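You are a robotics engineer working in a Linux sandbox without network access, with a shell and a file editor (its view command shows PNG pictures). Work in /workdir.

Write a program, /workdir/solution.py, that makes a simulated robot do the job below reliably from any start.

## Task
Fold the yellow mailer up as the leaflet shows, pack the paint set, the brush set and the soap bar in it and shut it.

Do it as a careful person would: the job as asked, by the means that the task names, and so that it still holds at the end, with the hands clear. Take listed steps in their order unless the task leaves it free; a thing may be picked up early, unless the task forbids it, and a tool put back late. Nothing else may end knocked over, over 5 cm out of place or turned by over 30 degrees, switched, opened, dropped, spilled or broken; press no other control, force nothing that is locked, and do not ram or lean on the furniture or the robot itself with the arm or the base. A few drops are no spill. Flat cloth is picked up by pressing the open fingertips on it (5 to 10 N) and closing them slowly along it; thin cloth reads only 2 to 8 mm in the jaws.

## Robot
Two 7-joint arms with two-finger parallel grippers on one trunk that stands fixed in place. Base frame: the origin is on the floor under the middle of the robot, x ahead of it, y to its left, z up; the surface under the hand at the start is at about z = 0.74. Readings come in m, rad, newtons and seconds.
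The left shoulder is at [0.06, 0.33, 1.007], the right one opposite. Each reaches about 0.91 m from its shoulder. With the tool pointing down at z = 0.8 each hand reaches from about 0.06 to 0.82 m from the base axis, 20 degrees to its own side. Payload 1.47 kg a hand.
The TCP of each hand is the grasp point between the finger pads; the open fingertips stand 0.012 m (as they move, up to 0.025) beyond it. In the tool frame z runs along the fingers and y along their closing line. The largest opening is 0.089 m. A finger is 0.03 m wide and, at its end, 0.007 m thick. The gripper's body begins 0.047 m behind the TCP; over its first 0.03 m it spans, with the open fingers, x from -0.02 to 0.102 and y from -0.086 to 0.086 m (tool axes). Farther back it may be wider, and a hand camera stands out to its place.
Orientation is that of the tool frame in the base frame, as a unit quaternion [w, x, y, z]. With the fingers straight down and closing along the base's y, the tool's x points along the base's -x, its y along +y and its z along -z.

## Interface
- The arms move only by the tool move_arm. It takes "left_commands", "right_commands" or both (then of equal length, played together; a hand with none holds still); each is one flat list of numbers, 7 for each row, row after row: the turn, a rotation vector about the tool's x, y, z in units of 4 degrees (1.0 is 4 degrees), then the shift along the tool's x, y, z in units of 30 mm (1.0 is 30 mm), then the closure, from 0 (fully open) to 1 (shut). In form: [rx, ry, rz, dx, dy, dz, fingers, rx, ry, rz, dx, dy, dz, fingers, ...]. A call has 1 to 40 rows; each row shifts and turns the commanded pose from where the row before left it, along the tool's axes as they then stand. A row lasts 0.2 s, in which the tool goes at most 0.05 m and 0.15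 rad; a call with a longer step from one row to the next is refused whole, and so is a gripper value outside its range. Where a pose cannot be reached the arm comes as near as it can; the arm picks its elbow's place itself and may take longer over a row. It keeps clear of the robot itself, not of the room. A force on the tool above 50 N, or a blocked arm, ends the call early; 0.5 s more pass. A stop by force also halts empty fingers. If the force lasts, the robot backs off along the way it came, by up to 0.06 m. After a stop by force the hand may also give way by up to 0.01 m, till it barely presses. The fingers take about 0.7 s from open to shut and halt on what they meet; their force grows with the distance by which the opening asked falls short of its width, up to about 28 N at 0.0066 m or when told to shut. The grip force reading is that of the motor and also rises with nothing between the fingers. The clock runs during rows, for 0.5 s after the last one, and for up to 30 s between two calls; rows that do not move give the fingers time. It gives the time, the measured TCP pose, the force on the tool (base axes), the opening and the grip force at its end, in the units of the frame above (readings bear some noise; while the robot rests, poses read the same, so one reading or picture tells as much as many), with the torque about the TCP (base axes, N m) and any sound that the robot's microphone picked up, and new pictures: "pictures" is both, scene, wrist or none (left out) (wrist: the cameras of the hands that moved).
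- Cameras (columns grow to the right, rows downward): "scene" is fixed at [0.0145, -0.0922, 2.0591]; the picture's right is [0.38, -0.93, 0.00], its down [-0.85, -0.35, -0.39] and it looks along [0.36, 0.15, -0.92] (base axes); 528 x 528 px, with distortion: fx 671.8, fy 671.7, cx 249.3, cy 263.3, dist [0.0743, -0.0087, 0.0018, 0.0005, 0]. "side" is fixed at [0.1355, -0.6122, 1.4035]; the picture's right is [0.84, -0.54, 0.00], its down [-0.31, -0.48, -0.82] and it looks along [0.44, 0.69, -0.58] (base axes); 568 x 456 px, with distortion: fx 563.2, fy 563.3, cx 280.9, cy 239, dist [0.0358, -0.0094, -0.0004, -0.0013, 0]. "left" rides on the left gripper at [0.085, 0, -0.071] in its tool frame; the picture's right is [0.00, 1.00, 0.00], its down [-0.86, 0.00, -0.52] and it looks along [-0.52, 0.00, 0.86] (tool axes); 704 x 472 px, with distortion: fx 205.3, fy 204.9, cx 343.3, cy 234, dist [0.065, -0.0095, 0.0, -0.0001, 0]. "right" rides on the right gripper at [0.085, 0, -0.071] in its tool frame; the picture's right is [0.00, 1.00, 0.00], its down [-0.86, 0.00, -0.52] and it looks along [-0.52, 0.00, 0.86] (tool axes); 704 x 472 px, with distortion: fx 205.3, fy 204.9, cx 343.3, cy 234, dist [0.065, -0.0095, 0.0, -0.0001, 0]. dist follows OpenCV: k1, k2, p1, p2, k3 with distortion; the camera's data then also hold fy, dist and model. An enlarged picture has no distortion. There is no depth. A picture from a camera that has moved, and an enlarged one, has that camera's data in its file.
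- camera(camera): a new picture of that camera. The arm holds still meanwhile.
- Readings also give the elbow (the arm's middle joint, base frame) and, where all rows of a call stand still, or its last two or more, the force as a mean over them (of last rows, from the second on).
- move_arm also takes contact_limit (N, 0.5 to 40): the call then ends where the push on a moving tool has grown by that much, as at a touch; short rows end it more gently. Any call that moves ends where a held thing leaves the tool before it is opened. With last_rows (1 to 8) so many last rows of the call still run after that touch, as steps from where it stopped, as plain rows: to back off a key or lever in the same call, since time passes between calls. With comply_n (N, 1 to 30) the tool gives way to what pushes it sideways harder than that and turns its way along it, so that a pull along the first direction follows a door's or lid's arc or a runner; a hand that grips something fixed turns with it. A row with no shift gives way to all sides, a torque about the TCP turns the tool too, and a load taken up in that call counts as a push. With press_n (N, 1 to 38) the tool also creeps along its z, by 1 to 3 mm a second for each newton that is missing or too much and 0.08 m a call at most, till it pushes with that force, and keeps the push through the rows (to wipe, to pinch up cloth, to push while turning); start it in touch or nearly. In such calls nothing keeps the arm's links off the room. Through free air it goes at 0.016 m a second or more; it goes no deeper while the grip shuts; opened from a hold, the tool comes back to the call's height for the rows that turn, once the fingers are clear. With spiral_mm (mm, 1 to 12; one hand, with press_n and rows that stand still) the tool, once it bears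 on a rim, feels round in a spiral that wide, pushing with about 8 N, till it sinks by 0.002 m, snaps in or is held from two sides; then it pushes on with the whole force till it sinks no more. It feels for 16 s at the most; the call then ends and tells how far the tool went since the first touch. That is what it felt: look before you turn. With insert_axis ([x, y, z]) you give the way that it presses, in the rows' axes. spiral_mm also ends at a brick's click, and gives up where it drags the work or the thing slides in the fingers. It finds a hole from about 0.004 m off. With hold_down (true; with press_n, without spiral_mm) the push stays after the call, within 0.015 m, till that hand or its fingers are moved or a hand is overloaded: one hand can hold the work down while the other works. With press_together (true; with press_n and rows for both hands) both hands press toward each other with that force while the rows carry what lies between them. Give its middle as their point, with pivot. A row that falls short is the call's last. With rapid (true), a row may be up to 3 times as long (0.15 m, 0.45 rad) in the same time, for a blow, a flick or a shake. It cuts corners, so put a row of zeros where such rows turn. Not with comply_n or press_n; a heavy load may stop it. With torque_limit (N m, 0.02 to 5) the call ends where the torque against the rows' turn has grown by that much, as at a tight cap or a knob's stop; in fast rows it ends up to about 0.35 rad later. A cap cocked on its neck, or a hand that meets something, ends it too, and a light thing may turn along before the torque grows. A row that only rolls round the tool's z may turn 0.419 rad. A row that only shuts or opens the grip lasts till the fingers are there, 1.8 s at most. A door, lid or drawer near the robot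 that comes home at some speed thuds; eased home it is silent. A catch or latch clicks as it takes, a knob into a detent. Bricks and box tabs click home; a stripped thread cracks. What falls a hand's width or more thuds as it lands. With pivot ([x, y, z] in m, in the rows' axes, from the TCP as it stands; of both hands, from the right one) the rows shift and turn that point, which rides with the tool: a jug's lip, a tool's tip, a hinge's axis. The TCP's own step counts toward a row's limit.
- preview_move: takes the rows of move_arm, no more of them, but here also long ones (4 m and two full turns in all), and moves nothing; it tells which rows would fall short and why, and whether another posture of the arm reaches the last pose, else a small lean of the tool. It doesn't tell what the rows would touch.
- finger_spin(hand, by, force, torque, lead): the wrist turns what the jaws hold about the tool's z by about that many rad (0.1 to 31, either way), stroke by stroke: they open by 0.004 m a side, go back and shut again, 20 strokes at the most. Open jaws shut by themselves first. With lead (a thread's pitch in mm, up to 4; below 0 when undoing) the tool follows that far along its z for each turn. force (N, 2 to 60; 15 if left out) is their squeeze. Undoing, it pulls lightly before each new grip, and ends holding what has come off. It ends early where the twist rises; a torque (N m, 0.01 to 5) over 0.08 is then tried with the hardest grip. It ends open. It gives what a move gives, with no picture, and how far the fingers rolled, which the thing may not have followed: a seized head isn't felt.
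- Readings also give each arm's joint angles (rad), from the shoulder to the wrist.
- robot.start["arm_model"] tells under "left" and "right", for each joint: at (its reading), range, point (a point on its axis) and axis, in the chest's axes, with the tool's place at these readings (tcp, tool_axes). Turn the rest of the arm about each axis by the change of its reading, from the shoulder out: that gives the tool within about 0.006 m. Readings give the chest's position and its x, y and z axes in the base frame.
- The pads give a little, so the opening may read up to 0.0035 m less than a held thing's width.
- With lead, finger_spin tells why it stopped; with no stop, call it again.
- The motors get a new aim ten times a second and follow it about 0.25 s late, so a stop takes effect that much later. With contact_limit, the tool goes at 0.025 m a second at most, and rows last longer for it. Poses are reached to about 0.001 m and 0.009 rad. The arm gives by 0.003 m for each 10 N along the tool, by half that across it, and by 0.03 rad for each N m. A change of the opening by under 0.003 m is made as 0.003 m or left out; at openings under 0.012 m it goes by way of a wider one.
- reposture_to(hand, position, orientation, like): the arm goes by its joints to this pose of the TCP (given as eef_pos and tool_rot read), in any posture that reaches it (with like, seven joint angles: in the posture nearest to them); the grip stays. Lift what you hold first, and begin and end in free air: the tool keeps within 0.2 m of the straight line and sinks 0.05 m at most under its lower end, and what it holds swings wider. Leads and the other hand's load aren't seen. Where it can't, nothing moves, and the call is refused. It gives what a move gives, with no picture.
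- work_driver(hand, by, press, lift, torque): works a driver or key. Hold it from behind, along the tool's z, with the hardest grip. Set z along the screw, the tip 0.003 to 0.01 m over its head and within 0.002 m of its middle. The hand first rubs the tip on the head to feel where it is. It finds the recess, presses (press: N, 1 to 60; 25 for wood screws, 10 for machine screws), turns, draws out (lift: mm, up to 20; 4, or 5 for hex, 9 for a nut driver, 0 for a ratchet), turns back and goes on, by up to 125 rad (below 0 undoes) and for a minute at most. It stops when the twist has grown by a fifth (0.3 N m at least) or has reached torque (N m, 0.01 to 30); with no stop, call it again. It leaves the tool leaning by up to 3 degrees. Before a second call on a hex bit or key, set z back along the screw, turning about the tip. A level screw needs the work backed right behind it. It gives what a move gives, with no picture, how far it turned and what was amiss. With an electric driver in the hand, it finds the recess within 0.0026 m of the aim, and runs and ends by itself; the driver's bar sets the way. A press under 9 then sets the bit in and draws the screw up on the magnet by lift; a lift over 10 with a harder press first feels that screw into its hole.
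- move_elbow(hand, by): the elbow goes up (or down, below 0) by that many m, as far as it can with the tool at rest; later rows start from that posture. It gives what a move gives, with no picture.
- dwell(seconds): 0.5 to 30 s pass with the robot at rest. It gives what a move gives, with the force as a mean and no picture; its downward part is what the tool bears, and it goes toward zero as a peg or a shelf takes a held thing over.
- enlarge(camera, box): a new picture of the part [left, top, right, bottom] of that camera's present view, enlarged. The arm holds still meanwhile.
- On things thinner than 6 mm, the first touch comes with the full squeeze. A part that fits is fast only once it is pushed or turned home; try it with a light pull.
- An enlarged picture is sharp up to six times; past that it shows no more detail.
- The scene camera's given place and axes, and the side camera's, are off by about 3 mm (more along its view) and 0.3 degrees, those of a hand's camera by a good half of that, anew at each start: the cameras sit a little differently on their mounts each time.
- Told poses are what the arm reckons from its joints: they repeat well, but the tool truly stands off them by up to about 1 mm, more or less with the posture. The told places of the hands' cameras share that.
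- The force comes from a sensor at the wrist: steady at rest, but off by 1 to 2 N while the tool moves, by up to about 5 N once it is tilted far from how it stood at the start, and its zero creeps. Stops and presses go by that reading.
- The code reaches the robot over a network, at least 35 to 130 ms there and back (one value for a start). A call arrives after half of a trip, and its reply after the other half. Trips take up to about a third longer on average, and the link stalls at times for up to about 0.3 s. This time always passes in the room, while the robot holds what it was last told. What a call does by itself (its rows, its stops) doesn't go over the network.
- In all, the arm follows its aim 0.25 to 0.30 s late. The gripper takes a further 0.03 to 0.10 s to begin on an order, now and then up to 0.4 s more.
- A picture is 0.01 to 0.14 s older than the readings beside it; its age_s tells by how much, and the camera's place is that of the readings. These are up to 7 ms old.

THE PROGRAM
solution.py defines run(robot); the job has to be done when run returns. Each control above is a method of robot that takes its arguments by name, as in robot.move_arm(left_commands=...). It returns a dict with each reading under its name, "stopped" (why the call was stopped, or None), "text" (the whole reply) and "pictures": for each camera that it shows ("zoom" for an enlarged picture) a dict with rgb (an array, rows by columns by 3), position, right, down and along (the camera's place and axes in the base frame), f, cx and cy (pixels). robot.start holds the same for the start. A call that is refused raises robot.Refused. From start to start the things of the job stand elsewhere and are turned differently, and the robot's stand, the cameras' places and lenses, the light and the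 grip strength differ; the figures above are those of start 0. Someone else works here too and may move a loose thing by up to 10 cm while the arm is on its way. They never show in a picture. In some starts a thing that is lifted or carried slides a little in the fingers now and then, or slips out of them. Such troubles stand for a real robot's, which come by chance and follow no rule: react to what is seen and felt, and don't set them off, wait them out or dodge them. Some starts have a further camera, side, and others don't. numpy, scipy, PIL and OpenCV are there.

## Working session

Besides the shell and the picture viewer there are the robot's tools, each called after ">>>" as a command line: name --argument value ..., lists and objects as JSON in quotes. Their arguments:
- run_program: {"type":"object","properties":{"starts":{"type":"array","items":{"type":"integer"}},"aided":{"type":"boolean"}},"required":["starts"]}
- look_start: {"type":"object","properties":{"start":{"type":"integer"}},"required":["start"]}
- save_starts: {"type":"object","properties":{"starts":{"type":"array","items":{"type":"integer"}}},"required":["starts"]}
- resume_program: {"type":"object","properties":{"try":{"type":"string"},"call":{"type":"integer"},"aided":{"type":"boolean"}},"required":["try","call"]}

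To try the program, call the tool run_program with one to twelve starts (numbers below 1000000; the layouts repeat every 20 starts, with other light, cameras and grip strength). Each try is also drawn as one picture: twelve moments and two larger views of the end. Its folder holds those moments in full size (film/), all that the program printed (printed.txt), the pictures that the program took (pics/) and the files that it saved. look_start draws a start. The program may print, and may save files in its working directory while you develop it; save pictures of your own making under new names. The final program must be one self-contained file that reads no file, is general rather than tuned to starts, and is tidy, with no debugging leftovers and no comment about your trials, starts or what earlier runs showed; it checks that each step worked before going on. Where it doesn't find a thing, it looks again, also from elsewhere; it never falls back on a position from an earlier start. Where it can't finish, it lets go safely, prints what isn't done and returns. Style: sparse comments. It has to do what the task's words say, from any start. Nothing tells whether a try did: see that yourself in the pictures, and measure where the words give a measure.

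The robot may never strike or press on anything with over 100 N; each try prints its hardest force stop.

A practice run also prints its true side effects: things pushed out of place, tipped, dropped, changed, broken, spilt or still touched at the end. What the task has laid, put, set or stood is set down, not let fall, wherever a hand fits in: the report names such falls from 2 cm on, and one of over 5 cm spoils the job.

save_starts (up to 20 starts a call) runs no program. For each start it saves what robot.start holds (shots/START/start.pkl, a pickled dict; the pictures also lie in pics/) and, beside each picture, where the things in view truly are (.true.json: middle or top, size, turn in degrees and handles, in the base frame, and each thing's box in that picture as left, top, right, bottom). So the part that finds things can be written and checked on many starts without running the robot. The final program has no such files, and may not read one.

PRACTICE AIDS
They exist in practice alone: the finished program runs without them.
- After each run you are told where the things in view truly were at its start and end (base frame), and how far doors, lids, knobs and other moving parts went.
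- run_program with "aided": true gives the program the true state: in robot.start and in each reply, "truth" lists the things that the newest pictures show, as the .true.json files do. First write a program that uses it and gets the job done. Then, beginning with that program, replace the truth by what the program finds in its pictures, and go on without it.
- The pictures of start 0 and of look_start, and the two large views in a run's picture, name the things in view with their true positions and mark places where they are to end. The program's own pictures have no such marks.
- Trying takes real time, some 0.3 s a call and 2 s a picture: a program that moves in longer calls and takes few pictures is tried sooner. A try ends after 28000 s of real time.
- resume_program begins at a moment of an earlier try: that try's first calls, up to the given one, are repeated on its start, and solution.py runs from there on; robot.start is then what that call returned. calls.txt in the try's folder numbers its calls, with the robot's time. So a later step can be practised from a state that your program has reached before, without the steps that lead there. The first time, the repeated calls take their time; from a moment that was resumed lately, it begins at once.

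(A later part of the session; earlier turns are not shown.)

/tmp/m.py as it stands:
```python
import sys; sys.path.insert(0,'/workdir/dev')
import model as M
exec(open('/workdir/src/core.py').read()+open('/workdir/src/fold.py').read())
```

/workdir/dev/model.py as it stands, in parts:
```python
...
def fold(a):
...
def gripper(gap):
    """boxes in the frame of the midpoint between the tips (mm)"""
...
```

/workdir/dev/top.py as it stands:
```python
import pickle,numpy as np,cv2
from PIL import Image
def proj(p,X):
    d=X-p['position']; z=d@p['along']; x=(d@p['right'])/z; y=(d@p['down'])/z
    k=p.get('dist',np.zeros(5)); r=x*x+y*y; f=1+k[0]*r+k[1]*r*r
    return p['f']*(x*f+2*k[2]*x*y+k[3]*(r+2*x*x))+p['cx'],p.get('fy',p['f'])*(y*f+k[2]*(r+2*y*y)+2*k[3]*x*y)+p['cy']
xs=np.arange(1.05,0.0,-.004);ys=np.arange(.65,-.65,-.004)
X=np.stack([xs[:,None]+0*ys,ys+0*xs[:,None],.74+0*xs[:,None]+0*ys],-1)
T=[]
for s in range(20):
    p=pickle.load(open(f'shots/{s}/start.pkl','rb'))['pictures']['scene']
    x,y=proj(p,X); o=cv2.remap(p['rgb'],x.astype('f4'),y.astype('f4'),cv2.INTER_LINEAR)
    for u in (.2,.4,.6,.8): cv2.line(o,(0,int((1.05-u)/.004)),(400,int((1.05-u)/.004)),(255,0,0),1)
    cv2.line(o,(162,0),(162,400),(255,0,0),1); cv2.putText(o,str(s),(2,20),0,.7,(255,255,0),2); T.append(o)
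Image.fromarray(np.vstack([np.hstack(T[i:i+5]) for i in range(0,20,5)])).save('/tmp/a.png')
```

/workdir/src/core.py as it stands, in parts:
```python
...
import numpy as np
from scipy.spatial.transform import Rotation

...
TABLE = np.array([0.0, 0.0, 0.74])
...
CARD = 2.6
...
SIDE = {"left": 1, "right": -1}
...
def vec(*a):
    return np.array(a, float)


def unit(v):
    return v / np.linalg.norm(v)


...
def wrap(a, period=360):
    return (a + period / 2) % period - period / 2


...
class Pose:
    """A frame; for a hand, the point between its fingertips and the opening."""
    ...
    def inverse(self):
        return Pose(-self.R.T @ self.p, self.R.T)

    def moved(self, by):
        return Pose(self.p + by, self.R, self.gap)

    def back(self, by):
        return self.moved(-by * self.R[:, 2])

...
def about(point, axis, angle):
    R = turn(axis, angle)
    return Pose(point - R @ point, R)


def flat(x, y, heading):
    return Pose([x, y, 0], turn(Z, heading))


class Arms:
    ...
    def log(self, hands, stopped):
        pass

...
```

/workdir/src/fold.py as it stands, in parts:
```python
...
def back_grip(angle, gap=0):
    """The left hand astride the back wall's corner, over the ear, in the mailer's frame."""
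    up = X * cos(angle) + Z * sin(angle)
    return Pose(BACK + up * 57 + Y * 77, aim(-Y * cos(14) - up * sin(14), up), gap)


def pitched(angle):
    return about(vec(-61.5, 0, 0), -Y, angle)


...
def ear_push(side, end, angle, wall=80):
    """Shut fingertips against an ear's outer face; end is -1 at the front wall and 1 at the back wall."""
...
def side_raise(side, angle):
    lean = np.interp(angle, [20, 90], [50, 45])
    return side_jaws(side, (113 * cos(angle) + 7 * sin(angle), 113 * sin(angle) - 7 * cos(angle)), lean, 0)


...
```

View /tmp/a.png

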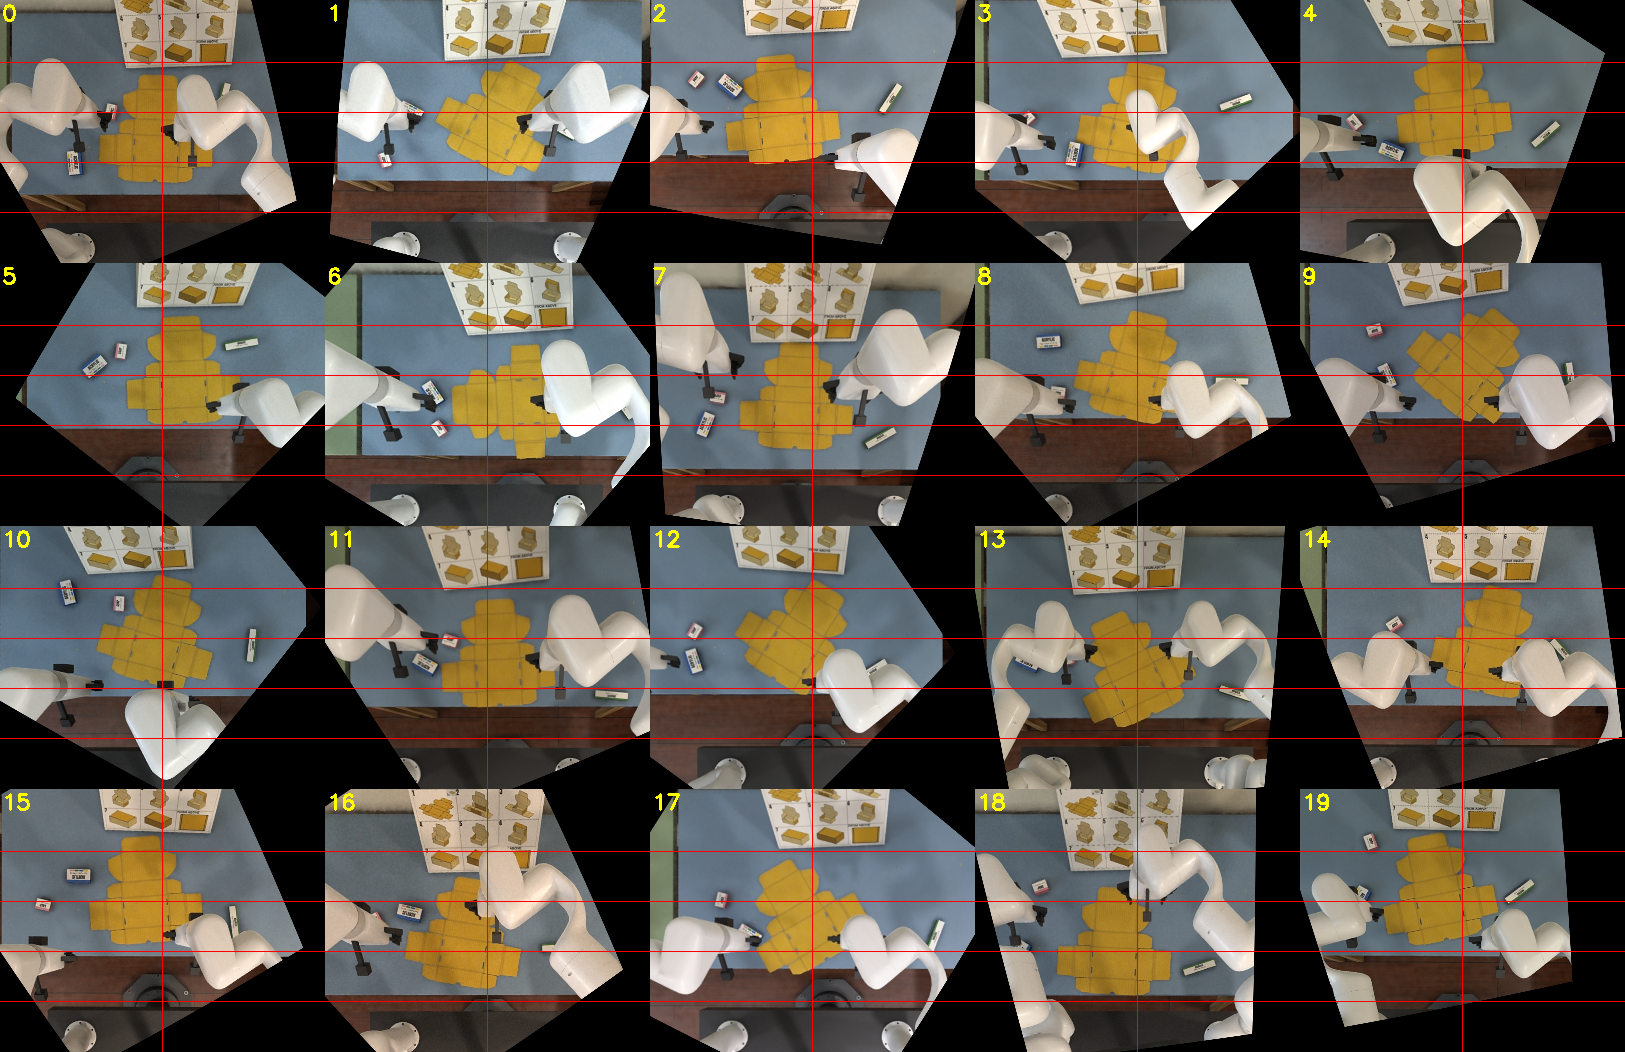

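```bash
cd /workdir && cat > /tmp/t.py <<'E'
exec(open('/tmp/m.py').read())
import pickle
np.set_printoptions(precision=2,suppress=True,linewidth=200)
C=[]
for s in range(20):
    st=pickle.load(open(f'shots/{s}/start.pkl','rb')); p=st['pictures']['scene']; C.append((p['position']-TABLE)*1e3)
    print(s,C[-1].round(),round(p['f']),p['rgb'].shape[:2],'side' in st['pictures'], (np.array(st['left_eef_pos'])*1e3).round(),(np.array(st['right_eef_pos'])*1e3).round(), np.round(st['left_joint angles'][6],1), np.round(st['right_joint angles'][6],1), st['pictures']['left']['rgb'].shape[:2], round(st['pictures']['left']['f']))
# low footprint
import matplotlib
E
python3 /tmp/t.py 2>&1 | tail -24; cat > /tmp/t2.py <<'E'
exec(open('/tmp/m.py').read())
def foot(ps,name):
    Q=[]
    for p in ps:
        for g,b in M.gripper(p.gap).items():
            G=np.stack(np.meshgrid(*[np.linspace(b[2*i],b[2*i+1],7) for i in range(3)]),-1).reshape(-1,3)@p.R.T+p.p
            Q.append(G[G[:,2]<26])
    Q=np.vstack(Q)
    print(name, (Q.min(0).round(),Q.max(0).round()) if len(Q) else None)
foot([pitched(max(0,a-78)*.15)@back_grip(a,g).back(b) for a in range(60,137,8) for g in(0,) for b in (0,)],'back')
foot([back_grip(88,40).back(b) for b in (0,50,100)],'back leave')
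for e,m in((1,157),(-1,150)): foot([ear_push(1,e,a) for a in range(-20,m,10)]+[ear_push(1,e,-20).back(60)],'ear%d'%e)
foot([side_raise(1,10).moved(Y*30)]+[side_raise(1,a) for a in range(10,91,10)],'raise')
E
python3 /tmp/t2.py
```

```text
0 [  14.  -92. 1319.] 672 (528, 528) True [ 418.  200. 1065.] [ 376. -110. 1078.] -2.7 -2.5 (472, 704) 205
1 [ 162.  153. 1053.] 503 (528, 528) True [455. 319. 983.] [ 447. -120. 1001.] -2.7 -2.6 (472, 704) 205
2 [ 345.  202. 1050.] 493 (528, 528) True [493. 426. 982.] [ 390.  -29. 1069.] -2.6 -2.4 (472, 704) 205
3 [ 141. -316. 1403.] 646 (528, 528) True [ 395.  241. 1069.] [ 446. -123. 1002.] -2.8 -2.6 (472, 704) 205
4 [ 403. -243. 1024.] 464 (528, 528) True [ 464.  243. 1018.] [ 378. -102. 1074.] -2.6 -2.5 (472, 704) 205
5 [ 345.  182. 1171.] 625 (528, 528) True [446. 673. 981.] [ 437. -153. 1003.] 2.4 -2.5 (472, 704) 205
6 [ 187. -335. 1038.] 467 (528, 528) True [ 382.   86. 1080.] [ 378. -324. 1083.] -2.5 -2.6 (472, 704) 205
7 [ 101.  146. 1024.] 512 (528, 528) True [ 460.  309. 1048.] [ 387.  -60. 1064.] -2.9 -2.5 (472, 704) 205
8 [ 301.  -98. 1029.] 468 (528, 528) True [ 416.  203. 1075.] [ 441. -142.  990.] -2.4 -2.5 (472, 704) 205
9 [ 316.  -93. 1026.] 488 (528, 528) True [ 432.  164. 1050.] [ 427. -177. 1081.] -2.6 -2.5 (472, 704) 205
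10 [ 427. -198. 1031.] 485 (528, 528) True [ 424.  184. 1005.] [ 381.  -88. 1070.] -2.5 -2.5 (472, 704) 205
11 [ 167. -190. 1029.] 479 (528, 528) True [ 441.  140. 1056.] [ 389. -250. 1058.] -2.6 -2.4 (472, 704) 205
12 [ 311.  -12. 1084.] 464 (528, 528) True [460. 462. 995.] [ 386.  -65. 1071.] 2.8 -2.5 (472, 704) 205
13 [  52.   31. 1407.] 669 (528, 528) True [ 413.  209. 1067.] [ 440. -144. 1012.] -2.7 -2.5 (472, 704) 205
14 [ 339.  -70. 1037.] 497 (528, 528) True [447. 122. 992.] [ 428. -176. 1015.] -2.6 -2.4 (472, 704) 205
15 [ 440.   60. 1082.] 512 (528, 528) True [ 396.  327. 1067.] [ 458.  -64. 1014.] -2.8 -2.6 (472, 704) 205
16 [ 194.  -26. 1029.] 495 (528, 528) True [ 369.  280. 1075.] [ 462.  -34. 1005.] -2.4 -2.5 (472, 704) 205
17 [ 393. -155. 1097.] 449 (528, 528) True [ 426.  181. 1027.] [ 431. -168. 1020.] -2.7 -2.4 (472, 704) 205
18 [ -44.    3. 1345.] 734 (528, 528) True [ 395.  346. 1048.] [ 462.  -27. 1051.] 2.8 -2.5 (472, 704) 205
19 [ 235.   51. 1340.] 700 (528, 528) True [ 463.  323. 1055.] [ 382.  -89. 1071.] 2.9 -2.5 (472, 704) 205
Traceback (most recent call last):
  File "/tmp/t.py", line 9, in <module>
    import matplotlib
ModuleNotFoundError: No module named 'matplotlib'
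back (array([-29., 136.,  10.]), array([136., 306.,  26.]))
back leave (array([ 54., 194.,  25.]), array([ 87., 194.,  26.]))
ear1 (array([ 3., 51.,  4.]), array([105., 281.,  26.]))
ear-1 (array([-105.,   64.,    4.]), array([-11., 280.,  26.]))
raise (array([-33., 201.,   8.]), array([ 21., 330.,  26.]))
```

```bash
cd /workdir && cat > /tmp/t.py <<'E'
import pickle,numpy as np,cv2
from PIL import Image
rows=[]
for s in (0,4,7,9,13,16):
    st=pickle.load(open(f'shots/{s}/start.pkl','rb')); r=[]
    for c in ('scene','left','right'):
        im=st['pictures'][c]['rgb']; f=cv2.GaussianBlur(im.astype('f4'),(0,0),1); R,G,B=f.transpose(2,0,1)
        q=(G-B)/(G+B+20); t=(B-R)/(B+R+20)
        o=np.zeros_like(im); o[(q>.3)&(R>G)]=(255,255,0); o[(q>.2)&(q<=.3)&(R>G)]=(255,100,0); o[t>.06]=(0,0,255); o[(t>.02)&(t<=.06)]=(0,160,160)
        h=220; w=int(h*im.shape[1]/im.shape[0])
        r+= [cv2.resize(im,(w,h),interpolation=cv2.INTER_AREA),cv2.resize(o,(w,h),interpolation=cv2.INTER_AREA)]
    rows.append(np.hstack(r))
Image.fromarray(np.vstack(rows)).save('/tmp/a.png')
for s in range(20):
    st=pickle.load(open(f'shots/{s}/start.pkl','rb')); o=[]
    for c in ('scene','left','right'):
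        f=st['pictures'][c]['rgb'].astype('f4'); R,G,B=f.transpose(2,0,1); q=(G-B)/(G+B+20); t=(B-R)/(B+R+20)
        y=(q>.3)&(R>G); b=t>.02
        o.append('%s %s q%.2f t%.2f'%(np.median(f[y],0).astype(int),np.median(f[b],0).astype(int),np.median(q[y]),np.median(t[b])))
    print(s,' | '.join(o))
E
python3 /tmp/t.py
```

```text
0 [163 121  35] [ 88  98 105] q0.48 t0.08 | [160 129  39] [ 90 108 117] q0.48 t0.11 | [196 157  48] [115 135 145] q0.48 t0.09
1 [200 163  55] [115 138 155] q0.45 t0.14 | [209 164  56] [120 139 160] q0.44 t0.13 | [208 176  63] [124 153 176] q0.44 t0.16
2 [198 151  48] [119 133 143] q0.47 t0.08 | [254 215  72] [165 191 207] q0.46 t0.11 | [247 199  66] [155 178 192] q0.46 t0.09
3 [197 153  49] [113 129 140] q0.46 t0.10 | [171 132  40] [ 99 113 120] q0.47 t0.09 | [182 153  52] [107 132 151] q0.44 t0.15
4 [169 129  37] [ 95 108 111] q0.49 t0.07 | [197 145  42] [115 126 130] q0.49 t0.06 | [190 155  47] [112 134 142] q0.48 t0.10
5 [165 136  43] [ 93 114 127] q0.46 t0.14 | [158 126  42] [ 99 119 132] q0.45 t0.13 | [181 153  51] [108 133 148] q0.46 t0.14
6 [185 153  51] [ 99 121 137] q0.45 t0.14 | [182 141  44] [106 120 130] q0.47 t0.10 | [194 152  48] [112 129 140] q0.47 t0.10
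7 [174 134  41] [ 98 112 123] q0.47 t0.10 | [188 152  47] [103 124 135] q0.47 t0.12 | [185 146  46] [110 127 139] q0.47 t0.10
8 [180 138  41] [110 124 130] q0.48 t0.08 | [222 177  57] [135 154 164] q0.47 t0.09 | [202 157  48] [122 135 141] q0.48 t0.06
9 [159 122  39] [ 87  99 111] q0.46 t0.11 | [194 155  52] [112 132 149] q0.45 t0.13 | [195 155  51] [111 130 145] q0.45 t0.12
10 [157 126  41] [ 88 106 120] q0.45 t0.14 | [153 126  39] [ 90 111 123] q0.47 t0.13 | [172 139  45] [100 120 135] q0.46 t0.13
11 [161 122  37] [ 85  95 101] q0.48 t0.08 | [178 142  45] [100 117 128] q0.47 t0.11 | [192 154  49] [104 121 132] q0.47 t0.11
12 [167 133  43] [ 96 113 126] q0.46 t0.12 | [187 145  45] [110 125 137] q0.47 t0.10 | [215 170  55] [126 146 159] q0.47 t0.10
13 [161 123  35] [ 85  97 101] q0.49 t0.07 | [210 151  41] [113 121 123] q0.51 t0.03 | [190 144  40] [108 120 121] q0.50 t0.05
14 [173 131  38] [ 99 111 117] q0.48 t0.07 | [166 131  40] [ 95 112 122] q0.47 t0.11 | [209 168  54] [126 148 160] q0.47 t0.11
15 [180 134  40] [102 111 117] q0.48 t0.06 | [206 159  50] [122 138 147] q0.47 t0.08 | [211 159  51] [128 140 152] q0.47 t0.08
16 [182 132  39] [100 108 112] q0.49 t0.05 | [191 150  47] [111 128 139] q0.47 t0.10 | [182 142  45] [109 125 136] q0.47 t0.10
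17 [189 149  51] [106 122 139] q0.44 t0.12 | [208 182  67] [119 153 178] q0.43 t0.17 | [232 183  62] [138 156 170] q0.45 t0.10
18 [164 124  38] [ 89 100 109] q0.47 t0.09 | [169 125  37] [ 97 107 115] q0.48 t0.08 | [172 133  41] [ 99 113 122] q0.47 t0.10
19 [159 124  36] [ 86 100 106] q0.49 t0.09 | [198 152  46] [112 128 134] q0.48 t0.07 | [203 158  48] [117 133 141] q0.48 t0.08
```

View /tmp/a.png

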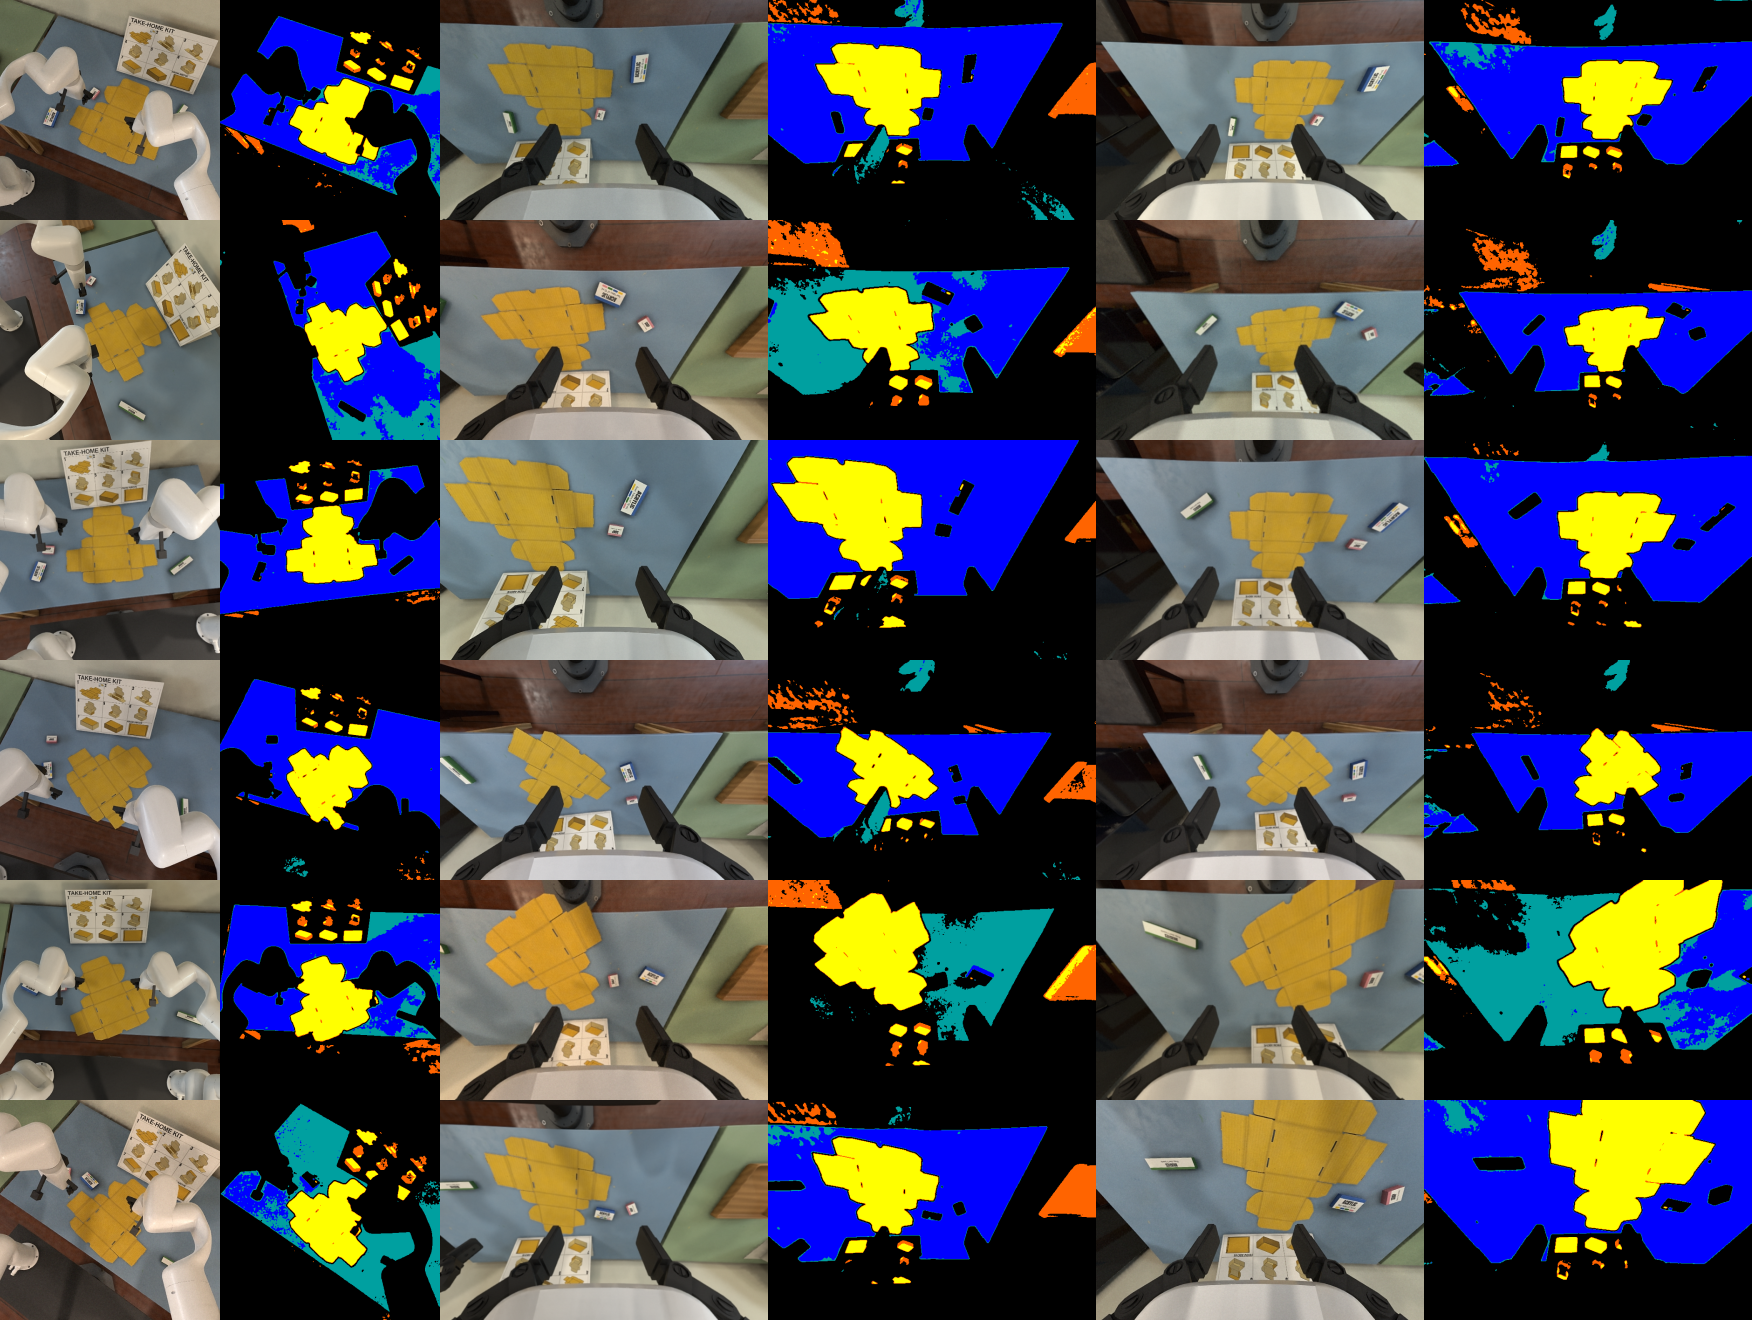

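```bash
cd /workdir && cat > /tmp/t.py <<'E'
import pickle,json,numpy as np,cv2
from PIL import Image
exec(open('dev/top.py').read().split('xs=')[0])
rows=[]
for s in (2,4,5,10,15,19):
    st=pickle.load(open(f'shots/{s}/start.pkl','rb')); T={}
    for c in ('scene','left','right','side'):
        for t in json.load(open(f'/workdir/shots/{s}/pics/000_{c}.true.json'))['things']: T[t['name']]=t
    r=[]
    for n,h in (('paint set','left'),('soap bar','left'),('brush set','right')):
      for c in ('scene',h):
        t=T[n]; g=np.arange(.09,-.09,-.001); X=np.stack([t['centre'][0]+g[:,None]+0*g,t['centre'][1]+g+0*g[:,None],t['foot_top_z'][1]+0*g[:,None]+0*g],-1)
        p=st['pictures'][c]; x,y=proj(p,X); o=cv2.remap(p['rgb'],x.astype('f4'),y.astype('f4'),cv2.INTER_CUBIC)
        b=cv2.boxPoints(((90,90),(t['size'][1]*1e3,t['size'][0]*1e3),-t['yaw']))
        for q in b: cv2.circle(o,(int(q[0]),int(q[1])),1,(255,0,0),-1)
        r.append(o)
    rows.append(np.hstack(r))
Image.fromarray(np.vstack(rows)).resize((1350,1350),Image.LANCZOS).save('/tmp/a.png')
E
python3 /tmp/t.py
```

```text
(no output)
```

View /tmp/a.png

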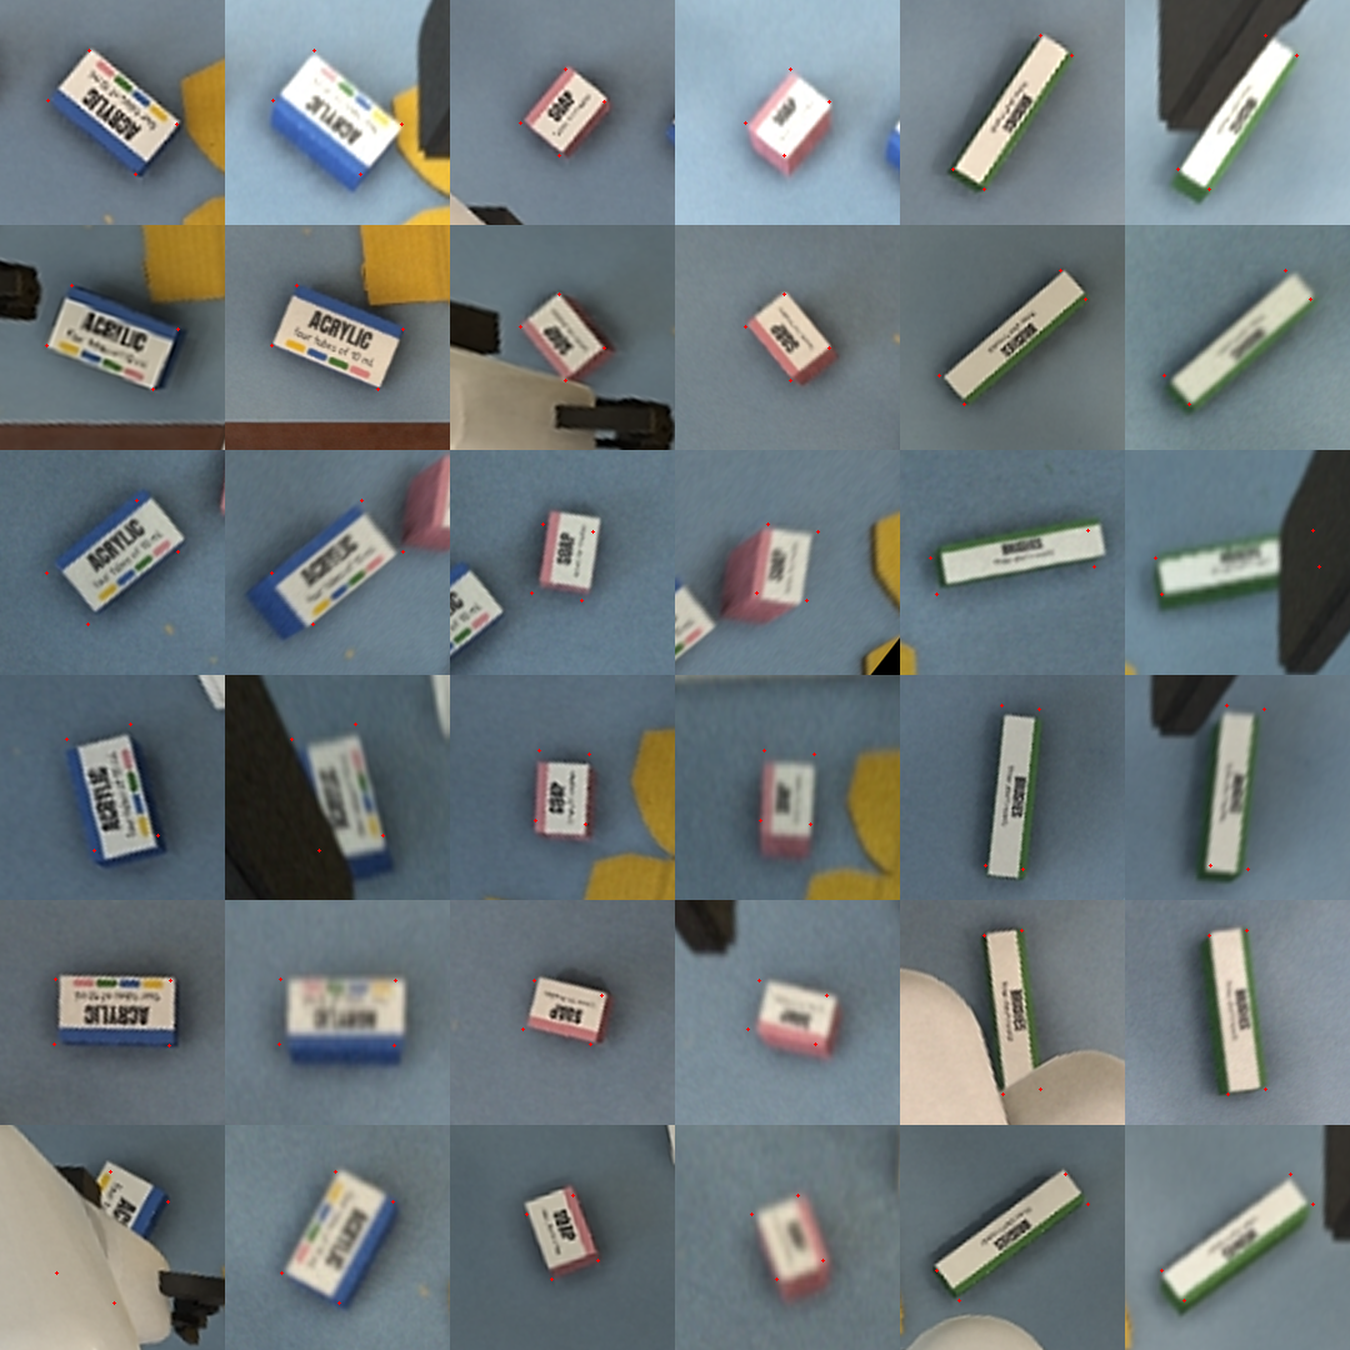

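```bash
cd /workdir
sed -i 's/^from scipy.spatial.transform import Rotation/from scipy.spatial import cKDTree\nfrom scipy.spatial.transform import Rotation/' src/core.py
cat > src/sight.py <<'E'


ITEMS = {"soap bar": (56, 40, 18), "paint set": (92, 52, 18), "brush set": (128, 30, 16)}
CAMERAS = ("scene", "left", "right")


def blank():
    """Each panel's parent and outline on the flat blank; the first edge is its crease."""
    mirrored = lambda points, i, k: [(i * u, k * v) for u, v in points]
    whole = lambda half: mirrored(half[:1], 1, -1) + half + mirrored(half[:0:-1], 1, -1)
    panels = {
        "floor": (None, whole([(-61.5, 93), (61.5, 93)])),
        "front": ("floor", whole([(-61.5, 90.3), (-124.5, 90.3), (-124.5, 11), (-116.5, 8), (-113.5, 1)])),
        "back": ("floor", whole([(61.5, 90.3), (124.5, 90.3)])),
        "lid": ("back", whole([(124.5, 82.7), (244, 82.7)])),
        "tuck": ("lid", whole([(244, 77.2), (281, 77.2), (295, 71.3), (301, 57.2)])),
    }
    ear = [(65, 90.3), (122, 90.3), (120, 122), (106.5, 147), (65, 147)]
    wing = [(128, 82.7), (238, 82.7), (218.5, 135.5), (178, 135.5), (160, 121), (141, 107), (130.5, 92)]
    for hand, k in SIDE.items():
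        panels[hand + " front ear"] = "front", mirrored(ear, -1, k)
        panels[hand + " back ear"] = "back", mirrored(ear, 1, k)
        panels[hand + " outer"] = "floor", mirrored([(-62.8, 93), (62.8, 93), (62.8, 156), (-62.8, 156)], 1, k)
        panels[hand + " top"] = hand + " outer", mirrored([(-60, 156), (60, 156), (60, 163), (-60, 163)], 1, k)
        panels[hand + " inner"] = hand + " top", mirrored([(-58.5, 163), (58.5, 163), (55.5, 225), (-55.5, 225)], 1, k)
        panels[hand + " wing"] = "lid", mirrored(wing, 1, k)
    return {name: (parent, np.array([(u, v, 0) for u, v in outline])) for name, (parent, outline) in panels.items()}


class Mailer:
    """The hinged card as a model: where its rims are, and which of them stand against the background."""

    def __init__(self):
        self.panels = blank()
        self.chart = np.full((1000, 1000), -1, np.int16)
        rims = []
        for i, (_, outline) in enumerate(self.panels.values()):
            cv2.fillPoly(self.chart, [np.rint(outline[:, 1::-1] * 2 + (500, 300)).astype(np.int32)], i)
            for a, b in zip(outline, np.roll(outline, -1, 0)):
                count = int(np.linalg.norm(b - a) / 5) + 1
                rims += [(i, *(a + (b - a) * (j + 0.5) / count + Z * z), *unit(b - a)) for j in range(count) for z in (0, CARD)]
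        rims = np.array(rims)
        self.owner, self.points, self.tangents = rims[:, 0].astype(int), rims[:, 1:4], rims[:, 4:]

    def frames(self, box, folds):
        frames = {None: box}
        for name, (parent, outline) in self.panels.items():
            along, off = unit(outline[1] - outline[0]), outline.mean(0) - outline[0]
            axis = np.cross(off - along * (off @ along), Z)
            frames[name] = frames[parent] @ about(outline[0] + Z * CARD / 2, axis, folds.get(name, 0))
        return list(frames.values())[1:]

    def rims(self, frames):
        R, p = np.array([f.R for f in frames])[self.owner], np.array([f.p for f in frames])[self.owner]
        return np.einsum("nij,nj->ni", R, self.points) + p, np.einsum("nij,nj->ni", R, self.tangents)

    def covers(self, frames, eye, points):
        hit = np.zeros(len(points), bool)
        for i, frame in enumerate(frames):
            start, ray = frame.inverse() @ eye, (points - eye) @ frame.R
            for z in (0, CARD):
                far = (z - start[2]) / (ray[:, 2] + 1e-9)
                cell = np.clip((start[:2] + ray[:, :2] * far[:, None]) * 2 + (300.5, 500.5), 0, 999).astype(int)
                hit |= (self.chart[cell[:, 0], cell[:, 1]] == i) & (far > 0)
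        return hit

    def skyline(self, frames, eye):
        """The rim points on the silhouette, each with its outward direction."""
        points, tangents = self.rims(frames)
        out = np.cross(tangents, points - eye)
        out /= np.linalg.norm(out, axis=1, keepdims=True) + 1e-9
        ahead, behind = (self.covers(frames, eye, points + out * k) for k in (0.9, -0.9))
        chosen = np.flatnonzero(ahead != behind)
        return chosen, np.where(ahead[chosen, None], -out[chosen], out[chosen])


class View:
    """A picture, sorted by colour, with its camera's place."""

    def __init__(self, name, picture):
        self.name, self.picture = name, picture
        self.drift = np.zeros(6)
        self.rgb = cv2.GaussianBlur(picture["rgb"].astype(np.float32), (0, 0), 0.7) + 8

    def sort(self, cloth):
        """Colours are judged against that of the table."""
        r, g, b = np.log(self.rgb / cloth).astype(np.float32).transpose(2, 0, 1)
        light = (r + g + b) / 3
        self.table = (np.abs(b - r) < 0.17) & (np.abs(g - (r + b) / 2) < 0.07) & (light > -0.85)
        self.card = (g - b > 0.5) & (r > g)
        self.marks = {"soap bar": (r - g > 0.4) & (g - b < 0.2), "paint set": b - r > 0.45, "brush set": (g - r > 0.1) & (g - b > 0.3)}
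        self.label = (light > 0.2) & (r - b > 0.12) & ~self.card
        solid = cv2.morphologyEx(((g - b > 0.85) & (r > g)).astype(np.uint8), cv2.MORPH_OPEN, np.ones((3, 3)))
        _, parts, stats, _ = cv2.connectedComponentsWithStats(solid)
        solid = (solid > 0) & (stats[parts, 4] > 150)
        contours = cv2.findContours(self.card.astype(np.uint8), cv2.RETR_LIST, cv2.CHAIN_APPROX_NONE)[0]
        at = np.vstack([np.zeros((0, 1, 2), int), *contours])[::2, 0]
        soft = cv2.GaussianBlur(self.card.astype(np.float32), (0, 0), 1.5)
        out = -np.column_stack([cv2.Sobel(soft, -1, *d)[at[:, 1], at[:, 0]] for d in ((1, 0), (0, 1))])
        out /= np.linalg.norm(out, axis=1, keepdims=True) + 1e-9
        good = self.read(solid, at - 2.5 * out) & self.read(self.table, at + 3.5 * out) & self.read(self.table, at + 6 * out)
        self.edges, self.outward = (at + 0.45 * out)[good], out[good]

    @staticmethod
    def read(image, pixels):
        x, y = np.moveaxis(np.rint(pixels).astype(int), -1, 0)
        inside = (x >= 0) & (y >= 0) & (x < image.shape[1]) & (y < image.shape[0])
        return image[y * inside, x * inside] * inside.reshape(inside.shape + (1,) * (image.ndim - 2))

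    def pose(self):
        axes = np.column_stack([self.picture[k] for k in ("right", "down", "along")])
        told = Pose((self.picture["position"] - TABLE) * 1e3, axes)
        return told @ Pose(self.drift[:3], Rotation.from_rotvec(np.radians(self.drift[3:])).as_matrix())

    def project(self, points):
        x, y, z = np.moveaxis(self.pose().inverse() @ points, -1, 0)
        seen = z > np.hypot(x, y) / 2.1
        x, y = (c / np.where(seen, z, np.inf) for c in (x, y))
        k1, k2, p1, p2, _ = self.picture["dist"]
        rr = x * x + y * y
        bulge = 1 + k1 * rr + k2 * rr * rr
        column = self.picture["f"] * (x * bulge + 2 * p1 * x * y + p2 * (rr + 2 * x * x)) + self.picture["cx"]
        row = self.picture["fy"] * (y * bulge + 2 * p2 * x * y + p1 * (rr + 2 * y * y)) + self.picture["cy"]
        return np.where(seen[..., None], np.stack([column, row], -1), -1e4)

    def above(self, image, points):
        return self.read(image, self.project(points))


def grid(middle, reach, pitch):
    """Points of the table top; rows run along x and columns along y."""
    x, y = (np.arange(m - r, m + r, pitch) for m, r in zip(middle, reach))
    return np.stack([*np.meshgrid(x, y, indexing="ij"), np.zeros((len(x), len(y)))], -1)


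class Sight:
    def __init__(self):
        self.mailer = Mailer()
        self.cloth = {}
        self.drift = np.zeros(18)
        self.trust = np.diag(1 / vec(3, 3, 6, 0.3, 0.3, 0.3, *[1.6, 1.6, 3, 0.17, 0.17, 0.17] * 2) ** 2)

    def view(self, name, picture):
        view = View(name, picture)
        if name not in self.cloth:
            r, g, b = (colours := view.above(view.rgb, grid((600, 0), (200, 450), 6)).reshape(-1, 3)).T
            bluish = (b > 0.97 * r) & (g > 1.02 * r) & (g > 50)
            self.cloth[name] = np.median(colours[bluish], 0) if bluish.sum() > 300 else vec(112, 128, 138)
        view.sort(self.cloth[name])
        self.correct([view], self.drift)
        return view

    @staticmethod
    def correct(views, drift):
        for view in views:
            view.drift = drift.reshape(3, 6)[CAMERAS.index(view.name)]

    def fit(self, views, box, folds, loose, scales):
        """Fits place, loose folds and the cameras' mounts to the card's outline.

        Returns the share of the seen outline that the model explains, the result and the normal matrix."""
        names = list(loose)
        first = vec(*self.drift, *box.p[:2], box.heading, *(folds.get(n, 0) for n in names))
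        prior = np.diag(1 / vec(*[np.inf] * 18, 150, 150, 40, *loose.values()) ** 2)
        prior[:18, :18] = self.trust
        state = first.copy()
        shape = lambda s: (flat(*s[18:21]), {**folds, **dict(zip(names, s[21:]))})
        nudges = np.eye(len(state)) * 0.05
        for scale in scales:
            frames = self.mailer.frames(*shape(state))
            points = self.mailer.rims(frames)[0]
            shifts = [self.mailer.rims(self.mailer.frames(*shape(state + d)))[0] - points for d in nudges[18:]]
            normal, pull, misses = prior.copy(), prior @ (first - state), [np.zeros(0)]
            for view in views:
                self.correct([view], state[:18])
                camera = view.pose()
                chosen, out = self.mailer.skyline(frames, camera.p)
                at = view.project(points[chosen])
                across = view.project(points[chosen] + out) - at
                along = view.project(points[chosen] + np.cross(out, points[chosen] - camera.p) / 400) - at
                facing = along[:, ::-1] * (1, -1) / (np.linalg.norm(along, axis=1, keepdims=True) + 1e-9)
                zoom = (facing * across).sum(1)
                facing, zoom = facing * np.sign(zoom)[:, None], np.abs(zoom)
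                seen = np.flatnonzero((zoom > 0.05) & (zoom < 20))
                if not len(seen) or not len(view.edges):
                    continue
                weight = (6 + 2 * scale) * np.median(zoom[seen])
                j = seen[cKDTree(np.c_[at, facing * weight][seen]).query(np.c_[view.edges, view.outward * weight])[1]]
                miss = ((view.edges - at[j]) * facing[j]).sum(1) / zoom[j]
                apart = np.maximum(np.abs(miss), np.linalg.norm(view.edges - at[j], axis=1) / zoom[j] - 5)
                slopes = np.zeros((len(j), len(state)))
                slopes[:, 18:] = np.column_stack([(s[chosen[j]] * out[j]).sum(1) for s in shifts]) / 0.05
                k = 6 * CAMERAS.index(view.name)
                slopes[:, k:k + 3] = -out[j] @ camera.R
                slopes[:, k + 3:k + 6] = -np.radians(np.cross(points[chosen[j]] - camera.p, out[j]) @ camera.R)
                noise = np.hypot(0.6, 0.4 / zoom[j])
                share = 1 / (1 + (apart / (scale * noise)) ** 2) ** 2 / (scale * noise) ** 2 / np.maximum(zoom[j], 0.5) / 25
                normal += (slopes.T * share) @ slopes
                pull += (slopes.T * share) @ miss
                misses.append(apart / noise)
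            state = state + np.linalg.solve(normal, pull)
        misses = np.concatenate(misses)
        return (misses < 3).sum() / (len(misses) + 10), shape(state), state[:18], normal
E
cat > /tmp/v.py <<'E'
import pickle,json,time
exec(open('/workdir/src/core.py').read()+open('/workdir/src/fold.py').read()+open('/workdir/src/sight.py').read())
np.set_printoptions(precision=1,suppress=True,linewidth=200)
def start(s):
    st=pickle.load(open(f'/workdir/shots/{s}/start.pkl','rb')); T={}
    for c in ('scene','left','right','side'):
        for t in json.load(open(f'/workdir/shots/{s}/pics/000_{c}.true.json'))['things']: T[t['name']]=t
    return st,T
def tp(t,add=0): return flat(t['centre'][0]*1e3,t['centre'][1]*1e3,t['yaw']+add)
E
cat > /tmp/t.py <<'E'
exec(open('/tmp/v.py').read())
from PIL import Image
im=np.zeros((1100,1000,3),'u1'); ER=[]
for s in range(20):
    st,T=start(s); S=Sight(); t0=time.time(); V=[S.view(c,st['pictures'][c]) for c in CAMERAS]; t1=time.time()
    b=tp(T['yellow mailer'],90)
    q,(box,f),d,N=S.fit(V,b.moved(vec(20,-20,0)),{}, {},(30,15,8,4,2,1.5,1.5,1.5))
    e=vec(*(box.p-b.p)[:2],wrap(box.heading-b.heading)); ER.append(e)
    print(s,'%.2f'%q,e,[len(v.edges) for v in V],d*np.tile([1,1,1,10,10,10],3),np.sqrt(np.diag(np.linalg.inv(N)))[18:],'%.2f %.2f'%(t1-t0,time.time()-t1))
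    for v in V[1:]:
        S.correct([v],d); c=v.pose(); p=v.picture
        xy=cv2.undistortPoints(v.edges[:,None].astype('f8'),np.array([[p['f'],0,p['cx']],[0,p['fy'],p['cy']],[0,0,1]]),np.array(p['dist']))[:,0]
        r=np.c_[xy,np.ones(len(xy))]@c.R.T; P=box.inverse()@(c.p+r*((1.5-c.p[2])/r[:,2])[:,None])
        for u,w,_ in P:
            if -150<u<320 and abs(w)<245: im[int((330-u)*2.2),int((250-w)*2)]=255
for _,o in S.mailer.panels.values(): cv2.polylines(im,[np.c_[(250-o[:,1])*2,(330-o[:,0])*2.2].astype('i4')],True,(255,0,0))
Image.fromarray(im).save('/tmp/a.png'); print(np.mean(ER,0),np.std(ER,0))
E
python3 /tmp/t.py
```

```text
0 0.98 [-3.9 -1.3  0.4] [262, 369, 319] [ 0.4  0.4  1.2 -1.   1.1 -0.2  0.4  0.9 -0.7 -1.2  0.3 -0.1 -0.3 -0.2 -3.5 -0.1  0.1 -0.2] [1.6 1.5 0.2] 0.08 0.24
1 0.98 [ 0.7 -0.3  0.3] [285, 343, 370] [ 0.6 -0.1 -2.8  0.3  1.3 -1.1  0.2  0.9  1.7 -0.6  0.6 -0.8 -0.  -1.1  0.3  0.8 -0.4  0.3] [1.5 1.4 0.2] 0.07 0.23
2 0.98 [ 0.8 -1.2 -0.5] [272, 229, 205] [ 0.   0.3 -1.4 -0.5  0.  -0.5  0.   0.4 -2.5 -0.6 -0.6 -0.2 -0.1  0.5 -1.6 -0.7  0.1  0.3] [1.6 1.6 0.2] 0.05 0.24
3 0.99 [ 2.  -0.3 -0.4] [211, 254, 374] [-0.4 -0.  -3.1  0.2 -0.6  0.7  0.3  0.1  2.4  0.   0.8 -0.  -0.3 -0.6  1.2  0.2 -0.3 -0.3] [1.6 1.5 0.2] 0.05 0.24
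4 0.99 [-0.4 -1.7 -0.5] [252, 320, 205] [-0.   0.2  3.6 -0.6 -0.1  1.  -0.4 -0.4 -2.   0.1 -0.5 -0.2  0.3  0.6  1.2 -0.6  0.3  0.2] [1.6 1.6 0.2] 0.05 0.24
5 0.98 [ 1.2 -0.9  0.4] [301, 87, 361] [ 0.3  1.7 -0.7 -3.8  0.5 -0.4 -0.1  0.6 -0.8 -0.5 -0.4 -0.7 -0.1 -0.2  1.4  0.3 -0.2  0.1] [1.7 1.9 0.2] 0.04 0.22
6 0.98 [ 0.8  0.2 -0.2] [191, 306, 301] [ 0.2  0.6  0.4 -1.3  0.2 -0.1  0.   0.3 -2.4 -0.2 -0.5 -0.4  0.1  0.2 -0.  -0.3 -0.1  0.1] [1.7 1.5 0.2] 0.05 0.22
7 0.99 [ 0.8 -0.3 -0.2] [288, 441, 321] [ 1.3 -0.4 -3.9  1.3  2.2 -2.3  0.5 -0.4 -1.2  0.5 -0.   0.8 -0.1  0.6  0.4 -0.6 -0.3  0.2] [1.6 1.5 0.2] 0.04 0.21
8 0.98 [-0.7 -1.  -0.2] [190, 249, 295] [-0.9  0.3 -3.5 -0.4 -1.5  0.4  0.4  0.6 -1.5 -0.7  0.2 -0.6 -0.5 -0.1  0.7  0.1 -0.6  0.3] [1.6 1.5 0.2] 0.04 0.21
9 0.98 [ 0.3  1.3 -0.4] [251, 235, 206] [ 0.9  1.1  1.4 -2.2  1.8 -0.1  0.6 -0.3  0.5  0.1  0.5  0.2 -0.3  0.2  1.  -0.4 -0.5 -0.1] [1.7 1.6 0.2] 0.04 0.24
10 0.98 [-2.7  0.2 -0.1] [320, 319, 252] [ 0.8 -0.6  3.3  1.1  1.7  0.6  0.1  0.8 -2.3 -1.1 -0.2 -0.5 -0.1 -0.1 -4.3 -0.5  0.2  0. ] [1.6 1.6 0.2] 0.04 0.23
11 0.98 [-1.1  2.  -0. ] [235, 320, 275] [-0.4  0.5 -2.3 -0.7 -0.6  0.6  0.8  0.2 -1.8 -0.3  0.5 -0.4 -0.8  0.4  0.1 -0.5 -0.8  0.4] [1.6 1.5 0.2] 0.05 0.23
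12 0.98 [-0.8 -2.7  0.1] [238, 301, 242] [ 0.2  0.7 -3.5 -1.5  0.7  0.6  0.1  0.1 -2.9 -0.8 -0.8 -0.3  0.2  0.7 -0.5 -0.8  0.3  0.2] [1.6 1.6 0.2] 0.04 0.22
13 0.98 [ 0.8 -2.4  0.3] [200, 279, 357] [ 0.7  0.8  1.3 -2.2  1.9  0.   0.5 -0.8  0.1  0.6  0.6  0.9 -0.3  1.1 -0.6 -1.   0.1 -0. ] [1.6 1.5 0.2] 0.05 0.22
14 0.98 [-0.2  0.3 -0.2] [246, 415, 365] [-0.8  0.5 -2.7 -0.8 -1.3 -0.1  0.3 -0.4 -1.2  0.1  0.1  0.4 -0.4  0.8  0.5 -0.7 -0.4 -0.1] [1.5 1.4 0.2] 0.04 0.22
15 0.97 [ 2.5 -2.9 -0.5] [295, 248, 320] [-0.   0.2 -2.8 -0.1  0.   0.1  1.1  0.6  0.3 -0.8  1.1 -0.5 -1.1 -0.4 -1.3 -0.1 -0.8 -0. ] [1.6 1.6 0.2] 0.04 0.23
16 0.98 [-1.2 -1.1 -0.1] [243, 353, 428] [ 1.3  1.   2.5 -2.   2.2 -0.1  0.3  0.2 -2.7 -0.4 -0.1 -0.   0.1  0.5 -1.2 -0.7  0.1  0.1] [1.5 1.4 0.2] 0.04 0.24
17 0.99 [ 0.9 -0.8  0.1] [199, 294, 311] [-1.1 -0.9 -2.   2.1 -2.2 -0.2 -0.   0.5  0.5 -0.5  0.2 -0.1 -0.4  0.  -2.2 -0.2  0.2  0.2] [1.6 1.5 0.2] 0.05 0.23
18 0.97 [-2.3 -0.1  0.2] [287, 381, 388] [ 0.5  0.4 -0.3 -1.   0.9 -0.8  0.2 -0.2  0.2 -0.2  0.4  0.2 -0.  -0.2  2.7 -0.2 -0.4  0.2] [1.6 1.5 0.1] 0.04 0.23
19 0.98 [ 0.8 -0.9 -0.7] [378, 258, 254] [ 0.4  0.9  0.  -2.   1.  -0.   0.9  0.8 -1.5 -0.9  0.4 -0.4 -0.7 -0.1 -1.4 -0.4 -0.5  0. ] [1.6 1.6 0.2] 0.04 0.22
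[-0.1 -0.7 -0.1] [1.5 1.2 0.3]
```

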